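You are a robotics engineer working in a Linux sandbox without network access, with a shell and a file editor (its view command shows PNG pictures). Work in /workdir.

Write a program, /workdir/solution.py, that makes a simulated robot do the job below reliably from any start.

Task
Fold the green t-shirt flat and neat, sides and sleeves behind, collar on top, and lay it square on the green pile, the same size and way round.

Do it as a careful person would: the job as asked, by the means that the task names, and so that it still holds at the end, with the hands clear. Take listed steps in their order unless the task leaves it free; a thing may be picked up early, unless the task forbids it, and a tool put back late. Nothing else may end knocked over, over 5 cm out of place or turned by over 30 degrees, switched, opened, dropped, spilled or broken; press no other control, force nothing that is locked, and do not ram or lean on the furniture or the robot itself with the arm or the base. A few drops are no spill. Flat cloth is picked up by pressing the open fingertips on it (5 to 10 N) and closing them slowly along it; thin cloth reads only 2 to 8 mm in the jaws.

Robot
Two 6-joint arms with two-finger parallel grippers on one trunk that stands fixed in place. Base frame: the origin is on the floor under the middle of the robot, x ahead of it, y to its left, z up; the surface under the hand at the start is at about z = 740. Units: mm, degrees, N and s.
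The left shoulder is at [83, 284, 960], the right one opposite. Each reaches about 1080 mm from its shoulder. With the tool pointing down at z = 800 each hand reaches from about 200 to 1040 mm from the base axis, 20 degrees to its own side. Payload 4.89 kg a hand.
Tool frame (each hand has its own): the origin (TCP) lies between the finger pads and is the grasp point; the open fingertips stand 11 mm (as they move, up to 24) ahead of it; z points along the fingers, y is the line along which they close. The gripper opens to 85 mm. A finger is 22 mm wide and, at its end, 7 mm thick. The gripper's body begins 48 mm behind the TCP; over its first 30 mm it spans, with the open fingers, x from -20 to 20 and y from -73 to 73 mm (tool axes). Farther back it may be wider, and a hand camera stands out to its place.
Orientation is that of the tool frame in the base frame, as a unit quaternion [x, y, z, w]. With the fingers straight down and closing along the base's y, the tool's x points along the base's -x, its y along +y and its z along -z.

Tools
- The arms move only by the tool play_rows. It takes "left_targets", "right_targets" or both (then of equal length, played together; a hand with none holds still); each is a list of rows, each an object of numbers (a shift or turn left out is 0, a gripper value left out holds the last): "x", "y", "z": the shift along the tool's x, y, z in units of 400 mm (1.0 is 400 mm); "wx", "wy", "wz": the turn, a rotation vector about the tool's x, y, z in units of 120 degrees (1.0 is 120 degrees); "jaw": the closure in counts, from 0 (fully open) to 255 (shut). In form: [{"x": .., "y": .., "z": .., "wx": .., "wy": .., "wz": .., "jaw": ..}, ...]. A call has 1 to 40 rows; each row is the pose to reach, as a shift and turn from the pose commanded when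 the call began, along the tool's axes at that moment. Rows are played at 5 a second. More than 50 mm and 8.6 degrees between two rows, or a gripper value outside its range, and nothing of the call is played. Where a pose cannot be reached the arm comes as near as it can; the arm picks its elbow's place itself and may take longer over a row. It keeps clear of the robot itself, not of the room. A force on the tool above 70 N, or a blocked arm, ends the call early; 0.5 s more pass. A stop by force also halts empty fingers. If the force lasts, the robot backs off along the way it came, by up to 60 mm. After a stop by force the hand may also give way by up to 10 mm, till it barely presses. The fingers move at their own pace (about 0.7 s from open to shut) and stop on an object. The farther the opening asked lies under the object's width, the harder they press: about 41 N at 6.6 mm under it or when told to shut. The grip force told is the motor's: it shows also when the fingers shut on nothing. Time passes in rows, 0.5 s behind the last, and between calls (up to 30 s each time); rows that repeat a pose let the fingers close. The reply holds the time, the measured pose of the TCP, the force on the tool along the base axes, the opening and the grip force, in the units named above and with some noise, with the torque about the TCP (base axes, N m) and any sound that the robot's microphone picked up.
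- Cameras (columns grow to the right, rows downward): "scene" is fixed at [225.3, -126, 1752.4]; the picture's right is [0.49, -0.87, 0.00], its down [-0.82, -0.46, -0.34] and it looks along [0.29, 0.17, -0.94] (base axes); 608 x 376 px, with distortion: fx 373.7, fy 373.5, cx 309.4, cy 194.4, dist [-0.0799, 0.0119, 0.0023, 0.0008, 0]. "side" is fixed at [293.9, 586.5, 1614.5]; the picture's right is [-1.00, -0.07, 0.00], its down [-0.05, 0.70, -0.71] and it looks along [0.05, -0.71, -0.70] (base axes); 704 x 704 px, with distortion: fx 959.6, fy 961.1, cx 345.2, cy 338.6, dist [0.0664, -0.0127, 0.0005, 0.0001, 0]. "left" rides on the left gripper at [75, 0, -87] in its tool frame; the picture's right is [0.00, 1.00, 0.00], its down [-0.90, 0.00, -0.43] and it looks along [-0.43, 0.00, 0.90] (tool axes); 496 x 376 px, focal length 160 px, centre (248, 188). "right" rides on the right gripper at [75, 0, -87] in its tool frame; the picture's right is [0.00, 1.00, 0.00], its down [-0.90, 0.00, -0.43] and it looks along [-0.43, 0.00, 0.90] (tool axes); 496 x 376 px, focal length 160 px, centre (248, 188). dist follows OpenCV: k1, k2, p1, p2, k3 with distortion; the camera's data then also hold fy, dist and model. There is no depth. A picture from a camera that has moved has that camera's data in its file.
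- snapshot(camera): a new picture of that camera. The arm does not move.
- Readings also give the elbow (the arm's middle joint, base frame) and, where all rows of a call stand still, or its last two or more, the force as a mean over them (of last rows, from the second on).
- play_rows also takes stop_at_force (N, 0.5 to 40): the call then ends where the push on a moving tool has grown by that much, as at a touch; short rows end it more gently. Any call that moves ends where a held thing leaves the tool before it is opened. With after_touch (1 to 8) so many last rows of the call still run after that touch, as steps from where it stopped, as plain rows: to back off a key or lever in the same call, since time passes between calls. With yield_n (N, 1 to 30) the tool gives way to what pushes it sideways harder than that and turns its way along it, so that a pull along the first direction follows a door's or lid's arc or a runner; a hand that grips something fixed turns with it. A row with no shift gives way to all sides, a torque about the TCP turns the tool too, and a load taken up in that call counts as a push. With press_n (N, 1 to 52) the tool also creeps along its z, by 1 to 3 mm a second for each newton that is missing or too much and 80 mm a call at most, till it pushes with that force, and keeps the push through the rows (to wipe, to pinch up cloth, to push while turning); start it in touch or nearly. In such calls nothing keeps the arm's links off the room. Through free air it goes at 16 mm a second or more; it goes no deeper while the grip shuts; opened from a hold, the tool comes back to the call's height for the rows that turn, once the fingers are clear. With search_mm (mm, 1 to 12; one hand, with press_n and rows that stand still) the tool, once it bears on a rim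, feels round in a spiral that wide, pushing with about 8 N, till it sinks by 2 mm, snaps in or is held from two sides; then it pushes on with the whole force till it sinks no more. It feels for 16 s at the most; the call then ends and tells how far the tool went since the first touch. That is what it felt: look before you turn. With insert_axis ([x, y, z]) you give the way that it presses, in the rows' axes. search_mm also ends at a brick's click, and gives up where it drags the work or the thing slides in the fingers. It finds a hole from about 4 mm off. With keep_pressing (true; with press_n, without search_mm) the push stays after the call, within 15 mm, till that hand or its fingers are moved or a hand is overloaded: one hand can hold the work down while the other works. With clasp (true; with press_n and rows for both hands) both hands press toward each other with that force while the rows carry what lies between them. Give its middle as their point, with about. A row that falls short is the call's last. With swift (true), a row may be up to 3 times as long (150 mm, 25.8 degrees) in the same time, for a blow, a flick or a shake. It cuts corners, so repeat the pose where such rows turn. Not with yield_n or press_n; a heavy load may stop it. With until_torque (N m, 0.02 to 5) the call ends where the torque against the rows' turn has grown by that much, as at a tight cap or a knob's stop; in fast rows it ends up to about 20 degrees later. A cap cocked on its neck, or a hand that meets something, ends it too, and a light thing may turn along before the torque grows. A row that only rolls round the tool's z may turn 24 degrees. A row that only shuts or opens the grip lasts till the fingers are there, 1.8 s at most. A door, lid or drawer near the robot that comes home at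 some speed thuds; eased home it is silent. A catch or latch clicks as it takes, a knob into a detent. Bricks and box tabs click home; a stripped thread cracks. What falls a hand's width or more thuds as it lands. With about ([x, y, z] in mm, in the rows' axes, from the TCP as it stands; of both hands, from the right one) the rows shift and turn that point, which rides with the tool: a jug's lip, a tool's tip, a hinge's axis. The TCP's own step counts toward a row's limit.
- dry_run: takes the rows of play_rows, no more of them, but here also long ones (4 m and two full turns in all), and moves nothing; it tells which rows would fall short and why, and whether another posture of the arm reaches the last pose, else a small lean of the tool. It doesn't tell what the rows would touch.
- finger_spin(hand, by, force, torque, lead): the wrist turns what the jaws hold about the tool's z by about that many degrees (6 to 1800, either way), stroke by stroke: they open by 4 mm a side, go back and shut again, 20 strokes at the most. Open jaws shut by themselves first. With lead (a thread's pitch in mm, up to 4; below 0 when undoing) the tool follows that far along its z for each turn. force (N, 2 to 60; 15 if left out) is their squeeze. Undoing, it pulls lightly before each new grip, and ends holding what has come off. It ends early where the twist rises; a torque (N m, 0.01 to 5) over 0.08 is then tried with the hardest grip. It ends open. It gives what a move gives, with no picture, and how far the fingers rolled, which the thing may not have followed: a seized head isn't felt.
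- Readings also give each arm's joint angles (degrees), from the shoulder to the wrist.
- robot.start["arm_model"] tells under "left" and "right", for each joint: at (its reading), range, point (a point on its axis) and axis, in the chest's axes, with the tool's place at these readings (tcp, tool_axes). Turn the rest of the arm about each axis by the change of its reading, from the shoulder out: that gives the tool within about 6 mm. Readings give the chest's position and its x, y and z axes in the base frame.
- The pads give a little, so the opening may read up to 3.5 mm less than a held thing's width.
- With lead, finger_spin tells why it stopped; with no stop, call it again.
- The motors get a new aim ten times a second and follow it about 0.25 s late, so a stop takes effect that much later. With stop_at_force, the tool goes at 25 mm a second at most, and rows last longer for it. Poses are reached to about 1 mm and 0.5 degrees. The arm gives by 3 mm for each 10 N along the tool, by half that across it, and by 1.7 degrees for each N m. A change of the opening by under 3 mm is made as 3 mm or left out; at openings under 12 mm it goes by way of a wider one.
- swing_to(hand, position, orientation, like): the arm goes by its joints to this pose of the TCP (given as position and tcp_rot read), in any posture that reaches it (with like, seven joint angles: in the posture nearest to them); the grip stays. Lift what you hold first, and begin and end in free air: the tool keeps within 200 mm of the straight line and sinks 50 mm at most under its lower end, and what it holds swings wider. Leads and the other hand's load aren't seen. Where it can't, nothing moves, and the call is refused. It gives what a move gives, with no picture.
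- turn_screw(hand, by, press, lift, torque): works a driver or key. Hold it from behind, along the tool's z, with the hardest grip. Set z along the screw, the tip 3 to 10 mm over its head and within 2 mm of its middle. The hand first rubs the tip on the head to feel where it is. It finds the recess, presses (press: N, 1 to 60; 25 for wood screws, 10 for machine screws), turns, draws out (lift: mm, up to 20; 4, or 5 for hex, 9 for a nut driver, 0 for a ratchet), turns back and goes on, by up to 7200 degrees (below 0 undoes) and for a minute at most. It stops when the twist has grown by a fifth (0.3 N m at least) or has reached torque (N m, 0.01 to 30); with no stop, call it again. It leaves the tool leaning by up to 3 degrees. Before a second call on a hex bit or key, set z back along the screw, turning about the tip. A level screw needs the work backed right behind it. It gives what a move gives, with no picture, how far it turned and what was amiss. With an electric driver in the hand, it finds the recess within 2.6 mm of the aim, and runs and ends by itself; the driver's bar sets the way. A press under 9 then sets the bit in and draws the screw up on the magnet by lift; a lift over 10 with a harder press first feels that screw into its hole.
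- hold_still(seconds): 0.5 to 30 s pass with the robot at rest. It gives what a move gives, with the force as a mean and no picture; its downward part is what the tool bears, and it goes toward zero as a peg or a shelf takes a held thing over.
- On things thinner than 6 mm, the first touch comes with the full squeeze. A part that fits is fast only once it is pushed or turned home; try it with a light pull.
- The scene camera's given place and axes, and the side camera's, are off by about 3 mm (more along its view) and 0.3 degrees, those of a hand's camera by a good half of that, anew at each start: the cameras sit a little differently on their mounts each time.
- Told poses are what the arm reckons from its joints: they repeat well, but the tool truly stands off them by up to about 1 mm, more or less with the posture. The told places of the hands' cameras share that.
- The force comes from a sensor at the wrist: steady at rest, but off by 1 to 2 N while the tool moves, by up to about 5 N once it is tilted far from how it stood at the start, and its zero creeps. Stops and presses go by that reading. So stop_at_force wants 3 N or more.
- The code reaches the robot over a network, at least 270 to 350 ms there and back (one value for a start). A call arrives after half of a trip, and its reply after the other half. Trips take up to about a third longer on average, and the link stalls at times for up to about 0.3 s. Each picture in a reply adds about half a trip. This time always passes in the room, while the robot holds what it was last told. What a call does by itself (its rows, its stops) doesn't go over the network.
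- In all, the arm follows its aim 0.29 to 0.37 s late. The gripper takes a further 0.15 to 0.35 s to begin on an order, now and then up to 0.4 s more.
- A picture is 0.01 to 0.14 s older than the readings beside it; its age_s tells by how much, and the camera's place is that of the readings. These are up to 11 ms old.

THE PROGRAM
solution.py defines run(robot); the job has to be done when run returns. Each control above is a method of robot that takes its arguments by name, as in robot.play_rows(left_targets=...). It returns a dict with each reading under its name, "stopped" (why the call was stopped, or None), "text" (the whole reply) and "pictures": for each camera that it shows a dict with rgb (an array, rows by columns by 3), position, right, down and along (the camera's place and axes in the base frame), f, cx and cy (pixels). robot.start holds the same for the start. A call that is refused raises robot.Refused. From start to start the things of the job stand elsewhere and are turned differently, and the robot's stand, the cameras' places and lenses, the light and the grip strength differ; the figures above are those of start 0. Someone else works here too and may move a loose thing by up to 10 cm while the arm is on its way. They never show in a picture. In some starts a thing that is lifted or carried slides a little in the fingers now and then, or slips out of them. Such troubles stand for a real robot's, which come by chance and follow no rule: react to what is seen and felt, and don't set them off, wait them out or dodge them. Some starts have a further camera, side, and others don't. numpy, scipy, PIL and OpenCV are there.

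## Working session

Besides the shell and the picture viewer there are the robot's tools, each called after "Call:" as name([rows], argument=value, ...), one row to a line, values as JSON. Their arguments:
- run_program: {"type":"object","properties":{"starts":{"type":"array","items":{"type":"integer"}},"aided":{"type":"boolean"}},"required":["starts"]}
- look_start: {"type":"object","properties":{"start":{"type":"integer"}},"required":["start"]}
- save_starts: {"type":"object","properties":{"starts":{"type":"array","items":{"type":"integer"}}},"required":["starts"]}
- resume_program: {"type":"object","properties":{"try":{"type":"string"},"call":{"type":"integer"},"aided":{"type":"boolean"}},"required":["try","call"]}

Start 0 reads:
time: 0.0
left_position: [608.7, 376.8, 1084.7]
left_tcp_rot: [0.001, 1.0, 0.0, 0.0]
left_ft_force: [0.0, 0.0, 0.0]
left_ft_torque: [0.0, 0.0, 0.0]
left_opening: 85.1
left_gripper_force: 0.0
left_joint angles: [-9.6, 6.2, 0.0, 92.0, 98.2, 90.0, -9.7]
left_elbow: [106.0, 421.0, 1383.0]
right_position: [563.4, -228.8, 1058.4]
right_tcp_rot: [0.0, 1.0, 0.0, 0.0]
right_ft_force: [0.0, 0.0, 0.0]
right_ft_torque: [0.0, 0.0, 0.0]
right_opening: 85.1
right_gripper_force: 0.1
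right_joint angles: [6.4, 5.2, 0.0, 97.0, 102.2, 90.0, 6.4]
right_elbow: [98.0, -408.8, 1383.0]
chest position: [-0.0, 0.0, 959.9]
chest axes: [[1.0, -0.0002, 0.0], [0.0002, 1.0, 0.0], [0.0, 0.0, 1.0]]
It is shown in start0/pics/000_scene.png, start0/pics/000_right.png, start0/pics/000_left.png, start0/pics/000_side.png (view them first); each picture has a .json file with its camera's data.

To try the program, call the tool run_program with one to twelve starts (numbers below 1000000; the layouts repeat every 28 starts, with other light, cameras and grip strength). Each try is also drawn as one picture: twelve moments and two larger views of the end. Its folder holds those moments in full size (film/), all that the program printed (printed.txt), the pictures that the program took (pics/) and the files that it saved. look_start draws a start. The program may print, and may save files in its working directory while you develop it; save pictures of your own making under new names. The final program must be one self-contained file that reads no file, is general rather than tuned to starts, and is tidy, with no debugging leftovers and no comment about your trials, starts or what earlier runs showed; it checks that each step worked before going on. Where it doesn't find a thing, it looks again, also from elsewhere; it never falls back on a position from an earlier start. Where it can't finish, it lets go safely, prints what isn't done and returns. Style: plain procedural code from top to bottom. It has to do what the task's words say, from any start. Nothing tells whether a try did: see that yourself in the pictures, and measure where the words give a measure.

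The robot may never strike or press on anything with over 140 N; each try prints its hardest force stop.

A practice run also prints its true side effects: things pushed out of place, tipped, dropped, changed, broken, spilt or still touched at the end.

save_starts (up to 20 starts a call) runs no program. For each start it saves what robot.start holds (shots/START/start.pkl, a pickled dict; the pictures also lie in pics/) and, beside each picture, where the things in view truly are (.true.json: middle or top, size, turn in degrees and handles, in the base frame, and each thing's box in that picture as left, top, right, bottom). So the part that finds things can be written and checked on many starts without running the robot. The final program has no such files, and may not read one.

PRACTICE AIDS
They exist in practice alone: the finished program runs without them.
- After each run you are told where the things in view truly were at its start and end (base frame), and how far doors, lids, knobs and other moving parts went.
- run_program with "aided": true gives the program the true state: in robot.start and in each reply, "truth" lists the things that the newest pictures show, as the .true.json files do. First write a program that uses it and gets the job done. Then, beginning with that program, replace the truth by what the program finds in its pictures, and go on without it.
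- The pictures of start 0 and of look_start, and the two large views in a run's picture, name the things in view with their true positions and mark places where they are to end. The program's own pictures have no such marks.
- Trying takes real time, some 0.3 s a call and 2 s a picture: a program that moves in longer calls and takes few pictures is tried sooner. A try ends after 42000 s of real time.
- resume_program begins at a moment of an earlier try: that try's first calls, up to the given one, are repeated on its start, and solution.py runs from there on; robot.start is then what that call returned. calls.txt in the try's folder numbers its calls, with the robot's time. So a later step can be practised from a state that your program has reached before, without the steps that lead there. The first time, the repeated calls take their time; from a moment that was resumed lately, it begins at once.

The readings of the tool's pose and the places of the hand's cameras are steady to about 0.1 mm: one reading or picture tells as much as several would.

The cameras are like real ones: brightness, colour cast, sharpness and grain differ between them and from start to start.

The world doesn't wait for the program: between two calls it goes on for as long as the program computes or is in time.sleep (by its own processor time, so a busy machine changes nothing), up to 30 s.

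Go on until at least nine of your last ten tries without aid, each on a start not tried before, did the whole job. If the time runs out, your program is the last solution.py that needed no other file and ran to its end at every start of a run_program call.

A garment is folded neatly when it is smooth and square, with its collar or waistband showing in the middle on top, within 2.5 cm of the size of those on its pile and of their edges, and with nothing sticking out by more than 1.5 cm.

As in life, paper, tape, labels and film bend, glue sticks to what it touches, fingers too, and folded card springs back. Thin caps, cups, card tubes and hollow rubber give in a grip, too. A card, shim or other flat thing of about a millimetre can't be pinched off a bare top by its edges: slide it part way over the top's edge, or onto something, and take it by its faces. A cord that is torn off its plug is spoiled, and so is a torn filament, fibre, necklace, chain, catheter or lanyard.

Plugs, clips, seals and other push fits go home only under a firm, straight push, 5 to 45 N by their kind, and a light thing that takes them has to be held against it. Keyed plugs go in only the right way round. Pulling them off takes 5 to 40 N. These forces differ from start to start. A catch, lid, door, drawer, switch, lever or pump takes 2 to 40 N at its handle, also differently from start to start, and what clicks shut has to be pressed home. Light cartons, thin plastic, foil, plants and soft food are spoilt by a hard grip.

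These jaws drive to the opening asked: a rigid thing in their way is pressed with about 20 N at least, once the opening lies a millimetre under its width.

```bash
cd /workdir; ls -laR . | head -50; cat start0/pics/*.json; nproc; free -g; python3 -V; pip list 2>/dev/null
```

```text
.:
total 16
drwxr-xr-x  4 agent agent 4096 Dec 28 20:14 .
drwxr-xr-x 22 root  root  4096 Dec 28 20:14 ..
drwxr-xr-x  2 agent agent 4096 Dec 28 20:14 pics
drwxr-xr-x  3 agent agent 4096 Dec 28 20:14 start0

./pics:
total 8
drwxr-xr-x 2 agent agent 4096 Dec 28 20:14 .
drwxr-xr-x 4 agent agent 4096 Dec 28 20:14 ..

./start0:
total 12
drwxr-xr-x 3 agent agent 4096 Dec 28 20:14 .
drwxr-xr-x 4 agent agent 4096 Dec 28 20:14 ..
drwxr-xr-x 2 agent agent 4096 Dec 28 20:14 pics

./start0/pics:
total 1236
drwxr-xr-x 2 agent agent   4096 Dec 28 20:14 .
drwxr-xr-x 3 agent agent   4096 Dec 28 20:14 ..
-rw-r--r-- 1 agent agent    193 Jan  1  1970 000_left.json
-rw-r--r-- 1 agent agent 202411 Jan  1  1970 000_left.png
-rw-r--r-- 1 agent agent    193 Jan  1  1970 000_right.json
-rw-r--r-- 1 agent agent 249328 Jan  1  1970 000_right.png
-rw-r--r-- 1 agent agent    275 Jan  1  1970 000_scene.json
-rw-r--r-- 1 agent agent 292185 Jan  1  1970 000_scene.png
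-rw-r--r-- 1 agent agent    275 Jan  1  1970 000_side.json
-rw-r--r-- 1 agent agent 488780 Jan  1  1970 000_side.png
{"position": [533.7, 377.7, 1171.6], "right": [0.0017, 1.0, 0.0016], "down": [0.9034, -0.0022, 0.4289], "along": [0.4289, 0.0007, -0.9034], "f": 160.3, "cx": 248.0, "cy": 188.0, "age_s": 0.025}{"position": [487.9, -227.8, 1146.1], "right": [-0.0001, 1.0, 0.001], "down": [0.9032, -0.0002, 0.4291], "along": [0.4291, 0.001, -0.9032], "f": 160.3, "cx": 248.0, "cy": 188.0, "age_s": 0.033}{"position": [225.3, -126.0, 1752.4], "right": [0.4911, -0.8711, 0.0], "down": [-0.8199, -0.4622, -0.3378], "along": [0.2943, 0.1659, -0.9412], "f": 373.7, "cx": 309.4, "cy": 194.4, "fy": 373.5, "dist": [-0.0799, 0.0119, 0.0023, 0.0008, 0], "model": "radial", "age_s": 0.072}{"position": [293.9, 586.5, 1614.5], "right": [-0.9973, -0.0735, 0.0], "down": [-0.0516, 0.7008, -0.7115], "along": [0.0523, -0.7096, -0.7027], "f": 959.6, "cx": 345.2, "cy": 338.6, "fy": 961.1, "dist": [0.0664, -0.0127, 0.0005, 0.0001, 0], "model": "radial", "age_s": 0.076}2
               total        used        free      shared  buff/cache   available
Mem:               3           0           3           0           0           3
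Swap:              0           0           0
Python 3.13.15
```

View /workdir/start0/pics/000_scene.png

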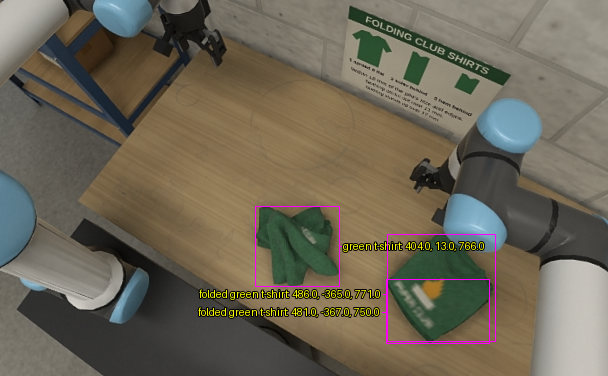

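View /workdir/start0/pics/000_side.png

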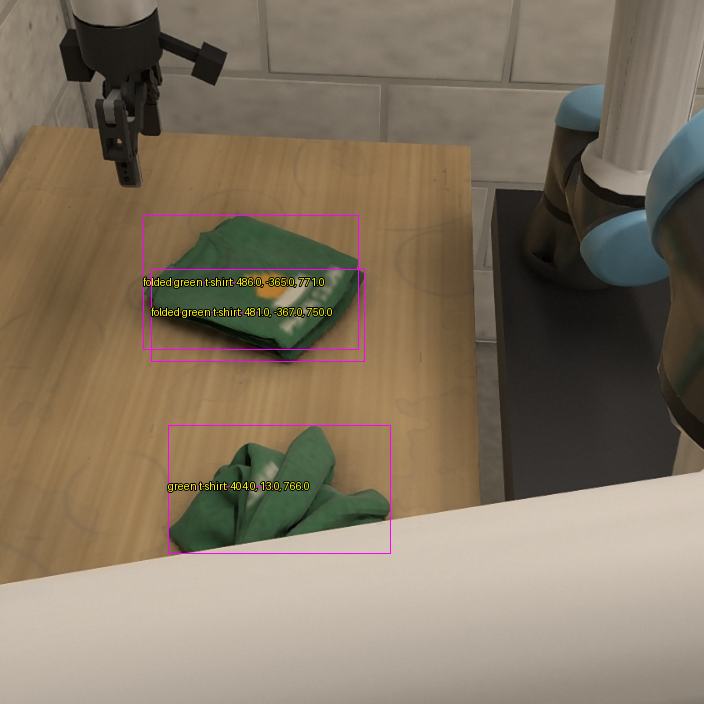

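View /workdir/start0/pics/000_left.png

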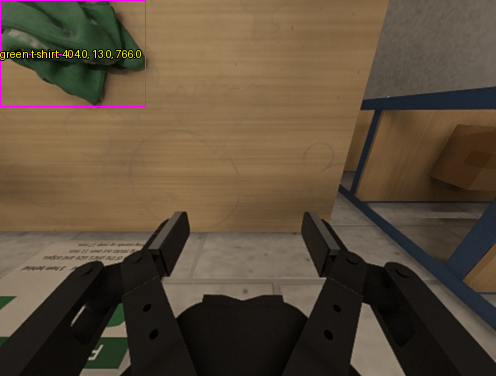

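View /workdir/start0/pics/000_right.png

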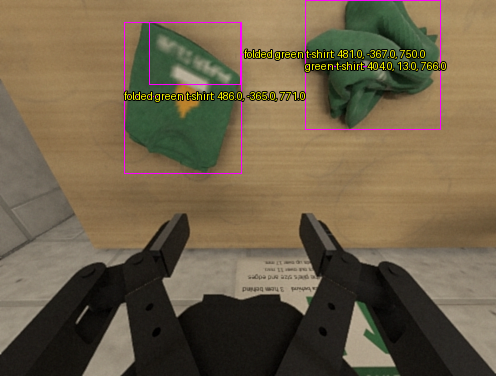

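Call:
save_starts(starts=[0,1,2,3,4,5,6,7,8,9,10,11,12,13,14,15,16,17,18,19])

```text
shots/0: start.pkl, pics/000_scene.true.json, pics/000_right.true.json, pics/000_left.true.json, pics/000_side.true.json
shots/1: start.pkl, pics/000_scene.true.json, pics/000_right.true.json, pics/000_left.true.json, pics/000_side.true.json
shots/2: start.pkl, pics/000_scene.true.json, pics/000_right.true.json, pics/000_left.true.json, pics/000_side.true.json
shots/3: start.pkl, pics/000_scene.true.json, pics/000_right.true.json, pics/000_left.true.json, pics/000_side.true.json
shots/4: start.pkl, pics/000_scene.true.json, pics/000_right.true.json, pics/000_left.true.json, pics/000_side.true.json
shots/5: start.pkl, pics/000_scene.true.json, pics/000_right.true.json, pics/000_left.true.json, pics/000_side.true.json
shots/6: start.pkl, pics/000_scene.true.json, pics/000_right.true.json, pics/000_left.true.json, pics/000_side.true.json
shots/7: start.pkl, pics/000_scene.true.json, pics/000_right.true.json, pics/000_left.true.json, pics/000_side.true.json
shots/8: start.pkl, pics/000_scene.true.json, pics/000_right.true.json, pics/000_left.true.json, pics/000_side.true.json
shots/9: start.pkl, pics/000_scene.true.json, pics/000_right.true.json, pics/000_left.true.json, pics/000_side.true.json
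shots/10: start.pkl, pics/000_scene.true.json, pics/000_right.true.json, pics/000_left.true.json, pics/000_side.true.json
shots/11: start.pkl, pics/000_scene.true.json, pics/000_right.true.json, pics/000_left.true.json, pics/000_side.true.json
shots/12: start.pkl, pics/000_scene.true.json, pics/000_right.true.json, pics/000_left.true.json, pics/000_side.true.json
shots/13: start.pkl, pics/000_scene.true.json, pics/000_right.true.json, pics/000_left.true.json, pics/000_side.true.json
shots/14: start.pkl, pics/000_scene.true.json, pics/000_right.true.json, pics/000_left.true.json, pics/000_side.true.json
shots/15: start.pkl, pics/000_scene.true.json, pics/000_right.true.json, pics/000_left.true.json, pics/000_side.true.json
shots/16: start.pkl, pics/000_scene.true.json, pics/000_right.true.json, pics/000_left.true.json, pics/000_side.true.json
shots/17: start.pkl, pics/000_scene.true.json, pics/000_right.true.json, pics/000_left.true.json, pics/000_side.true.json
shots/18: start.pkl, pics/000_scene.true.json, pics/000_right.true.json, pics/000_left.true.json, pics/000_side.true.json
shots/19: start.pkl, pics/000_scene.true.json, pics/000_right.true.json, pics/000_left.true.json, pics/000_side.true.json
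```

```bash
cd /workdir; ls shots shots/0 shots/0/pics; cat shots/0/pics/*.true.json; python3 -c "
import pickle
d=pickle.load(open('shots/0/start.pkl','rb'))
for k,v in d.items():
    if k!='pictures': print(k,':',v)
print({k:list(v.keys()) for k,v in d['pictures'].items()})
"; python3 -c "
import numpy, scipy, cv2, PIL; print(numpy.__version__, scipy.__version__, cv2.__version__, PIL.__version__)"; which gcc g++ cc clang; python3 -c "help('modules')" 2>/dev/null | head -100
```

```text
shots:
0
1
10
11
12
13
14
15
16
17
18
19
2
3
4
5
6
7
8
9

shots/0:
pics
start.pkl

shots/0/pics:
000_left.json
000_left.png
000_left.true.json
000_right.json
000_right.png
000_right.true.json
000_scene.json
000_scene.png
000_scene.true.json
000_side.json
000_side.png
000_side.true.json
{"time_s": 0.0, "things": [{"name": "green t-shirt", "centre": [404.0, 13.0, 766.0], "corners": [[524.0, 14.0, 743.0], [434.0, 160.0, 748.0], [276.0, 17.0, 745.0], [373.0, -117.0, 770.0]], "top_z": 820.0, "own_corners": [[345.0, 7.0, 746.0], [384.0, 44.0, 742.0], [404.0, -22.0, 741.0], [445.0, 153.0, 747.0]], "lies_open": 0.2, "neck": [454.0, 38.0, 742.0], "box": [0, 0, 145, 106]}, {"name": "folded green t-shirt", "centre": [486.0, -365.0, 771.0], "size": [215.0, 244.0, 21.0], "yaw": -114.0, "tilt": 0, "foot_top_z": [761.0, 781.0]}, {"name": "folded green t-shirt", "centre": [481.0, -367.0, 750.0], "size": [215.0, 244.0, 21.0], "yaw": -117.0, "tilt": 0, "foot_top_z": [738.0, 762.0]}]}{"time_s": 0.0, "things": [{"name": "green t-shirt", "centre": [404.0, 13.0, 766.0], "corners": [[524.0, 14.0, 743.0], [434.0, 160.0, 748.0], [276.0, 17.0, 745.0], [373.0, -117.0, 770.0]], "top_z": 820.0, "own_corners": [[345.0, 7.0, 746.0], [384.0, 44.0, 742.0], [404.0, -22.0, 741.0], [445.0, 153.0, 747.0]], "lies_open": 0.2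, "neck": [454.0, 38.0, 742.0], "box": [305, 0, 440, 129]}, {"name": "folded green t-shirt", "centre": [486.0, -365.0, 771.0], "size": [215.0, 244.0, 21.0], "yaw": -114.0, "tilt": 0, "foot_top_z": [761.0, 781.0], "box": [124, 22, 241, 173]}, {"name": "folded green t-shirt", "centre": [481.0, -367.0, 750.0], "size": [215.0, 244.0, 21.0], "yaw": -117.0, "tilt": 0, "foot_top_z": [738.0, 762.0], "box": [149, 22, 240, 84]}]}{"time_s": 0.0, "things": [{"name": "green t-shirt", "centre": [404.0, 13.0, 766.0], "corners": [[524.0, 14.0, 743.0], [434.0, 160.0, 748.0], [276.0, 17.0, 745.0], [373.0, -117.0, 770.0]], "top_z": 820.0, "own_corners": [[345.0, 7.0, 746.0], [384.0, 44.0, 742.0], [404.0, -22.0, 741.0], [445.0, 153.0, 747.0]], "lies_open": 0.2, "neck": [454.0, 38.0, 742.0], "box": [255, 206, 339, 286]}, {"name": "folded green t-shirt", "centre": [486.0, -365.0, 771.0], "size": [215.0, 244.0, 21.0], "yaw": -114.0, "tilt": 0, "foot_top_z": [761.0, 781.0], "box": [387, 234, 495, 341]}, {"name": "folded green t-shirt", "centre": [481.0, -367.0, 750.0], "size": [215.0, 244.0, 21.0], "yaw": -117.0, "tilt": 0, "foot_top_z": [738.0, 762.0], "box": [386, 279, 489, 343]}]}{"time_s": 0.0, "things": [{"name": "green t-shirt", "centre": [404.0, 13.0, 766.0], "corners": [[524.0, 14.0, 743.0], [434.0, 160.0, 748.0], [276.0, 17.0, 745.0], [373.0, -117.0, 770.0]], "top_z": 820.0, "own_corners": [[345.0, 7.0, 746.0], [384.0, 44.0, 742.0], [404.0, -22.0, 741.0], [445.0, 153.0, 747.0]], "lies_open": 0.2, "neck": [454.0, 38.0, 742.0], "box": [168, 425, 390, 553]}, {"name": "folded green t-shirt", "centre": [486.0, -365.0, 771.0], "size": [215.0, 244.0, 21.0], "yaw": -114.0, "tilt": 0, "foot_top_z": [761.0, 781.0], "box": [143, 215, 358, 349]}, {"name": "folded green t-shirt", "centre": [481.0,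 -367.0, 750.0], "size": [215.0, 244.0, 21.0], "yaw": -117.0, "tilt": 0, "foot_top_z": [738.0, 762.0], "box": [151, 269, 364, 361]}]}stopped : None
text : time: 0.0
left_position: [608.7, 376.8, 1084.7]
left_tcp_rot: [0.001, 1.0, 0.0, 0.0]
left_ft_force: [0.0, 0.0, 0.0]
left_ft_torque: [0.0, 0.0, 0.0]
left_opening: 85.1
left_gripper_force: 0.0
left_joint angles: [-9.6, 6.2, 0.0, 92.0, 98.2, 90.0, -9.7]
left_elbow: [106.0, 421.0, 1383.0]
right_position: [563.4, -228.8, 1058.4]
right_tcp_rot: [0.0, 1.0, 0.0, 0.0]
right_ft_force: [0.0, 0.0, 0.0]
right_ft_torque: [0.0, 0.0, 0.0]
right_opening: 85.1
right_gripper_force: 0.1
right_joint angles: [6.4, 5.2, 0.0, 97.0, 102.2, 90.0, 6.4]
right_elbow: [98.0, -408.8, 1383.0]
chest position: [-0.0, 0.0, 959.9]
chest axes: [[1.0, -0.0002, 0.0], [0.0002, 1.0, 0.0], [0.0, 0.0, 1.0]]
time : 0.0
left_position : [608.7, 376.8, 1084.7]
left_tcp_rot : [0.001, 1.0, 0.0, 0.0]
left_ft_force : [0.0, 0.0, 0.0]
left_ft_torque : [0.0, 0.0, 0.0]
left_opening : 85.1
left_gripper_force : 0.0
left_joint angles : [-9.6, 6.2, 0.0, 92.0, 98.2, 90.0, -9.7]
left_elbow : [106.0, 421.0, 1383.0]
right_position : [563.4, -228.8, 1058.4]
right_tcp_rot : [0.0, 1.0, 0.0, 0.0]
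right_ft_force : [0.0, 0.0, 0.0]
right_ft_torque : [0.0, 0.0, 0.0]
right_opening : 85.1
right_gripper_force : 0.1
right_joint angles : [6.4, 5.2, 0.0, 97.0, 102.2, 90.0, 6.4]
right_elbow : [98.0, -408.8, 1383.0]
chest position : [-0.0, 0.0, 959.9]
chest axes : [[1.0, -0.0002, 0.0], [0.0002, 1.0, 0.0], [0.0, 0.0, 1.0]]
arm_model : {'left': {'at': [-9.6, 6.19, 0.0, 92.0, 98.17, 90.04, -9.71], 'range': [[-170.0, 170.0], [-95.0, 112.0], [0.0, 0.0], [2.0, 164.0], [-66.0, 273.0], [-170.0, 170.0], [-175.0, 175.0]], 'point': [[60.0, 420.0, 0.0], [83.0, 283.9, 0.0], [83.0, 283.9, 0.0], [106.4, 420.7, 422.5], [488.9, 485.4, 366.7], [510.1, 360.2, 366.7], [608.7, 376.9, 266.7]], 'axis': [[0.0, 0.0, -1.0], [-0.1667, 0.986, 0.0], [0.0, 0.0, 0.0], [-0.1667, 0.986, 0.0], [0.1667, -0.986, 0.0], [0.986, 0.1667, -0.0003], [0.0004, -0.0006, 1.0]], 'slides': [False, False, False, False, False, False, False], 'tcp': [608.6, 377.0, 124.6], 'tool_axes': [[-1.0, 0.002, 0.0004], [0.002, 1.0, 0.0006], [-0.0004, 0.0006, -1.0]]}, 'right': {'at': [6.41, 5.22, 0.0, 96.98, 102.16, 90.01, 6.42], 'range': [[-170.0, 170.0], [-95.0, 112.0], [0.0, 0.0], [2.0, 164.0], [-66.0, 273.0], [-170.0, 170.0], [-175.0, 175.0]], 'point': [[60.0, -420.0, 0.0], [44.6, -282.9, 0.0], [44.6, -282.9, 0.0], [97.6, -408.7, 423.2], [478.4, -366.0, 340.4], [464.2, -239.8, 340.4], [563.5, -228.6, 240.4]], 'axis': [[0.0, 0.0, 1.0], [-0.1116, 0.9938, 0.0], [0.0, 0.0, 0.0], [-0.1116, 0.9938, 0.0], [0.1116, -0.9938, 0.0], [-0.9938, -0.1116, 0.0006], [-0.0005, -0.0002, -1.0]], 'slides': [False, False, False, False, False, False, False], 'tcp': [563.5, -228.7, 98.3], 'tool_axes': [[-1.0, 0.0002, 0.0005], [0.0002, 1.0, -0.0002], [-0.0005, -0.0002, -1.0]]}}
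{'scene': ['position', 'right', 'down', 'along', 'f', 'cx', 'cy', 'fy', 'dist', 'model', 'age_s', 'rgb'], 'right': ['position', 'right', 'down', 'along', 'f', 'cx', 'cy', 'age_s', 'rgb'], 'left': ['position', 'right', 'down', 'along', 'f', 'cx', 'cy', 'age_s', 'rgb'], 'side': ['position', 'right', 'down', 'along', 'f', 'cx', 'cy', 'fy', 'dist', 'model', 'age_s', 'rgb']}
2.3.5 1.16.1 4.12.0 12.3.0

Please wait a moment while I gather a list of all available modules...

OpenGL              _stat               fcntl               readline
PIL                 _statistics         filecmp             reprlib
__future__          _string             fileinput           resource
__hello__           _strptime           fnmatch             rlcompleter
__phello__          _struct             fractions           robot_link
_abc                _suggestions        fsspec              runpy
_aix_support        _symtable           ftplib              sched
_android_support    _sysconfig          functools           scipy
_apple_support      _sysconfigdata__linux_x86_64-linux-gnu gc                  secrets
_ast                _testbuffer         genericpath         select
_asyncio            _testcapi           getopt              selectors
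_bisect             _testclinic         getpass             shelve
_blake2             _testclinic_limited gettext             shlex
_bz2                _testexternalinspection glfw                shutil
_codecs             _testimportmultiple glob                signal
_codecs_cn          _testinternalcapi   graphlib            site
_codecs_hk          _testlimitedcapi    grp                 smtplib
_codecs_iso2022     _testmultiphase     gzip                socket
_codecs_jp          _testsinglephase    hashlib             socketserver
_codecs_kr          _thread             heapq               sqlite3
_codecs_tw          _threading_local    hmac                sre_compile
_collections        _tokenize           html                sre_constants
_collections_abc    _tracemalloc        http                sre_parse
_colorize           _typing             idlelib             ssl
_compat_pickle      _uuid               imaplib             stat
_compression        _warnings           importlib           statistics
_contextvars        _weakref            importlib_resources string
_csv                _weakrefset         inspect             stringprep
_ctypes             _xxtestfuzz         io                  struct
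_ctypes_test        _zoneinfo           ipaddress           subprocess
_curses             abc                 itertools           symtable
_curses_panel       absl                json                sys
_datetime           antigravity         keyword             sysconfig
_dbm                argparse            linecache           syslog
_decimal            array               locale              tabnanny
_elementtree        ast                 logging             tarfile
_functools          asyncio             lzma                tempfile
_gdbm               atexit              mailbox             termios
_hashlib            base64              marshal             test
_heapq              bdb                 math                textwrap
_imp                binascii            mimetypes           this
_interpchannels     bisect              mmap                threading
_interpqueues       builtins            modulefinder        time
_interpreters       bz2                 mujoco              timeit
_io                 cProfile            multiprocessing     tkinter
_ios_support        calendar            netrc               token
_json               cmath               ntpath              tokenize
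_locale             cmd                 nturl2path          tomllib
_lsprof             code                numbers             trace
_lzma               codecs              numpy               traceback
_markupbase         codeop              opcode              tracemalloc
_md5                collections         operator            tty
_multibytecodec     colorsys            optparse            turtle
_multiprocessing    compileall          os                  turtledemo
_opcode             concurrent          pathlib             types
_opcode_metadata    configparser        pdb                 typing
_operator           contextlib          pickle              typing_extensions
_osx_support        contextvars         pickletools         unicodedata
_pickle             copy                pkgutil             unittest
_posixshmem         copyreg             platform            urllib
_posixsubprocess    csv                 plistlib            uuid
_py_abc             ctypes              poplib              venv
_pydatetime         curses              posix               warnings
_pydecimal          cv2                 posixpath           wave
_pyio               dataclasses         pprint              weakref
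_pylong             datetime            profile             webbrowser
_pyrepl             dbm                 pstats              wsgiref
_queue              decimal             pty                 xml
_random             difflib             pwd                 xmlrpc
_sha1               dis                 py_compile          xxlimited
_sha2               doctest             pyclbr              xxlimited_35
_sha3               email               pydoc               xxsubtype
_signal             encodings           pydoc_data          zipapp
_sitebuiltins       ensurepip           pyexpat             zipfile
_socket             enum                queue               zipimport
_sqlite3            errno               quopri              zipp
_sre                etils               random              zlib
_ssl                faulthandler        re                  zoneinfo

Enter any module name to get more help.  Or, type "modules spam" to search
for modules whose name or summary contain the string "spam".
which: no gcc in (/usr/local/sbin:/usr/local/bin:/usr/sbin:/usr/bin:/sbin:/bin)
which: no g++ in (/usr/local/sbin:/usr/local/bin:/usr/sbin:/usr/bin:/sbin:/bin)
which: no cc in (/usr/local/sbin:/usr/local/bin:/usr/sbin:/usr/bin:/sbin:/bin)
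which: no clang in (/usr/local/sbin:/usr/local/bin:/usr/sbin:/usr/bin:/sbin:/bin)
```

Call:
save_starts(starts=[20,21,22,23,24,25,26,27,28,29,30,31,56,57])

```text
shots/20: start.pkl, pics/000_scene.true.json, pics/000_right.true.json, pics/000_left.true.json, pics/000_side.true.json
shots/21: start.pkl, pics/000_scene.true.json, pics/000_right.true.json, pics/000_left.true.json, pics/000_side.true.json
shots/22: start.pkl, pics/000_scene.true.json, pics/000_right.true.json, pics/000_left.true.json, pics/000_side.true.json
shots/23: start.pkl, pics/000_scene.true.json, pics/000_right.true.json, pics/000_left.true.json, pics/000_side.true.json
shots/24: start.pkl, pics/000_scene.true.json, pics/000_right.true.json, pics/000_left.true.json, pics/000_side.true.json
shots/25: start.pkl, pics/000_scene.true.json, pics/000_right.true.json, pics/000_left.true.json, pics/000_side.true.json
shots/26: start.pkl, pics/000_scene.true.json, pics/000_right.true.json, pics/000_left.true.json, pics/000_side.true.json
shots/27: start.pkl, pics/000_scene.true.json, pics/000_right.true.json, pics/000_left.true.json, pics/000_side.true.json
shots/28: start.pkl, pics/000_scene.true.json, pics/000_right.true.json, pics/000_left.true.json, pics/000_side.true.json
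shots/29: start.pkl, pics/000_scene.true.json, pics/000_right.true.json, pics/000_left.true.json, pics/000_side.true.json
shots/30: start.pkl, pics/000_scene.true.json, pics/000_right.true.json, pics/000_left.true.json, pics/000_side.true.json
shots/31: start.pkl, pics/000_scene.true.json, pics/000_right.true.json, pics/000_left.true.json, pics/000_side.true.json
shots/56: start.pkl, pics/000_scene.true.json, pics/000_right.true.json, pics/000_left.true.json, pics/000_side.true.json
shots/57: start.pkl, pics/000_scene.true.json, pics/000_right.true.json, pics/000_left.true.json, pics/000_side.true.json
```

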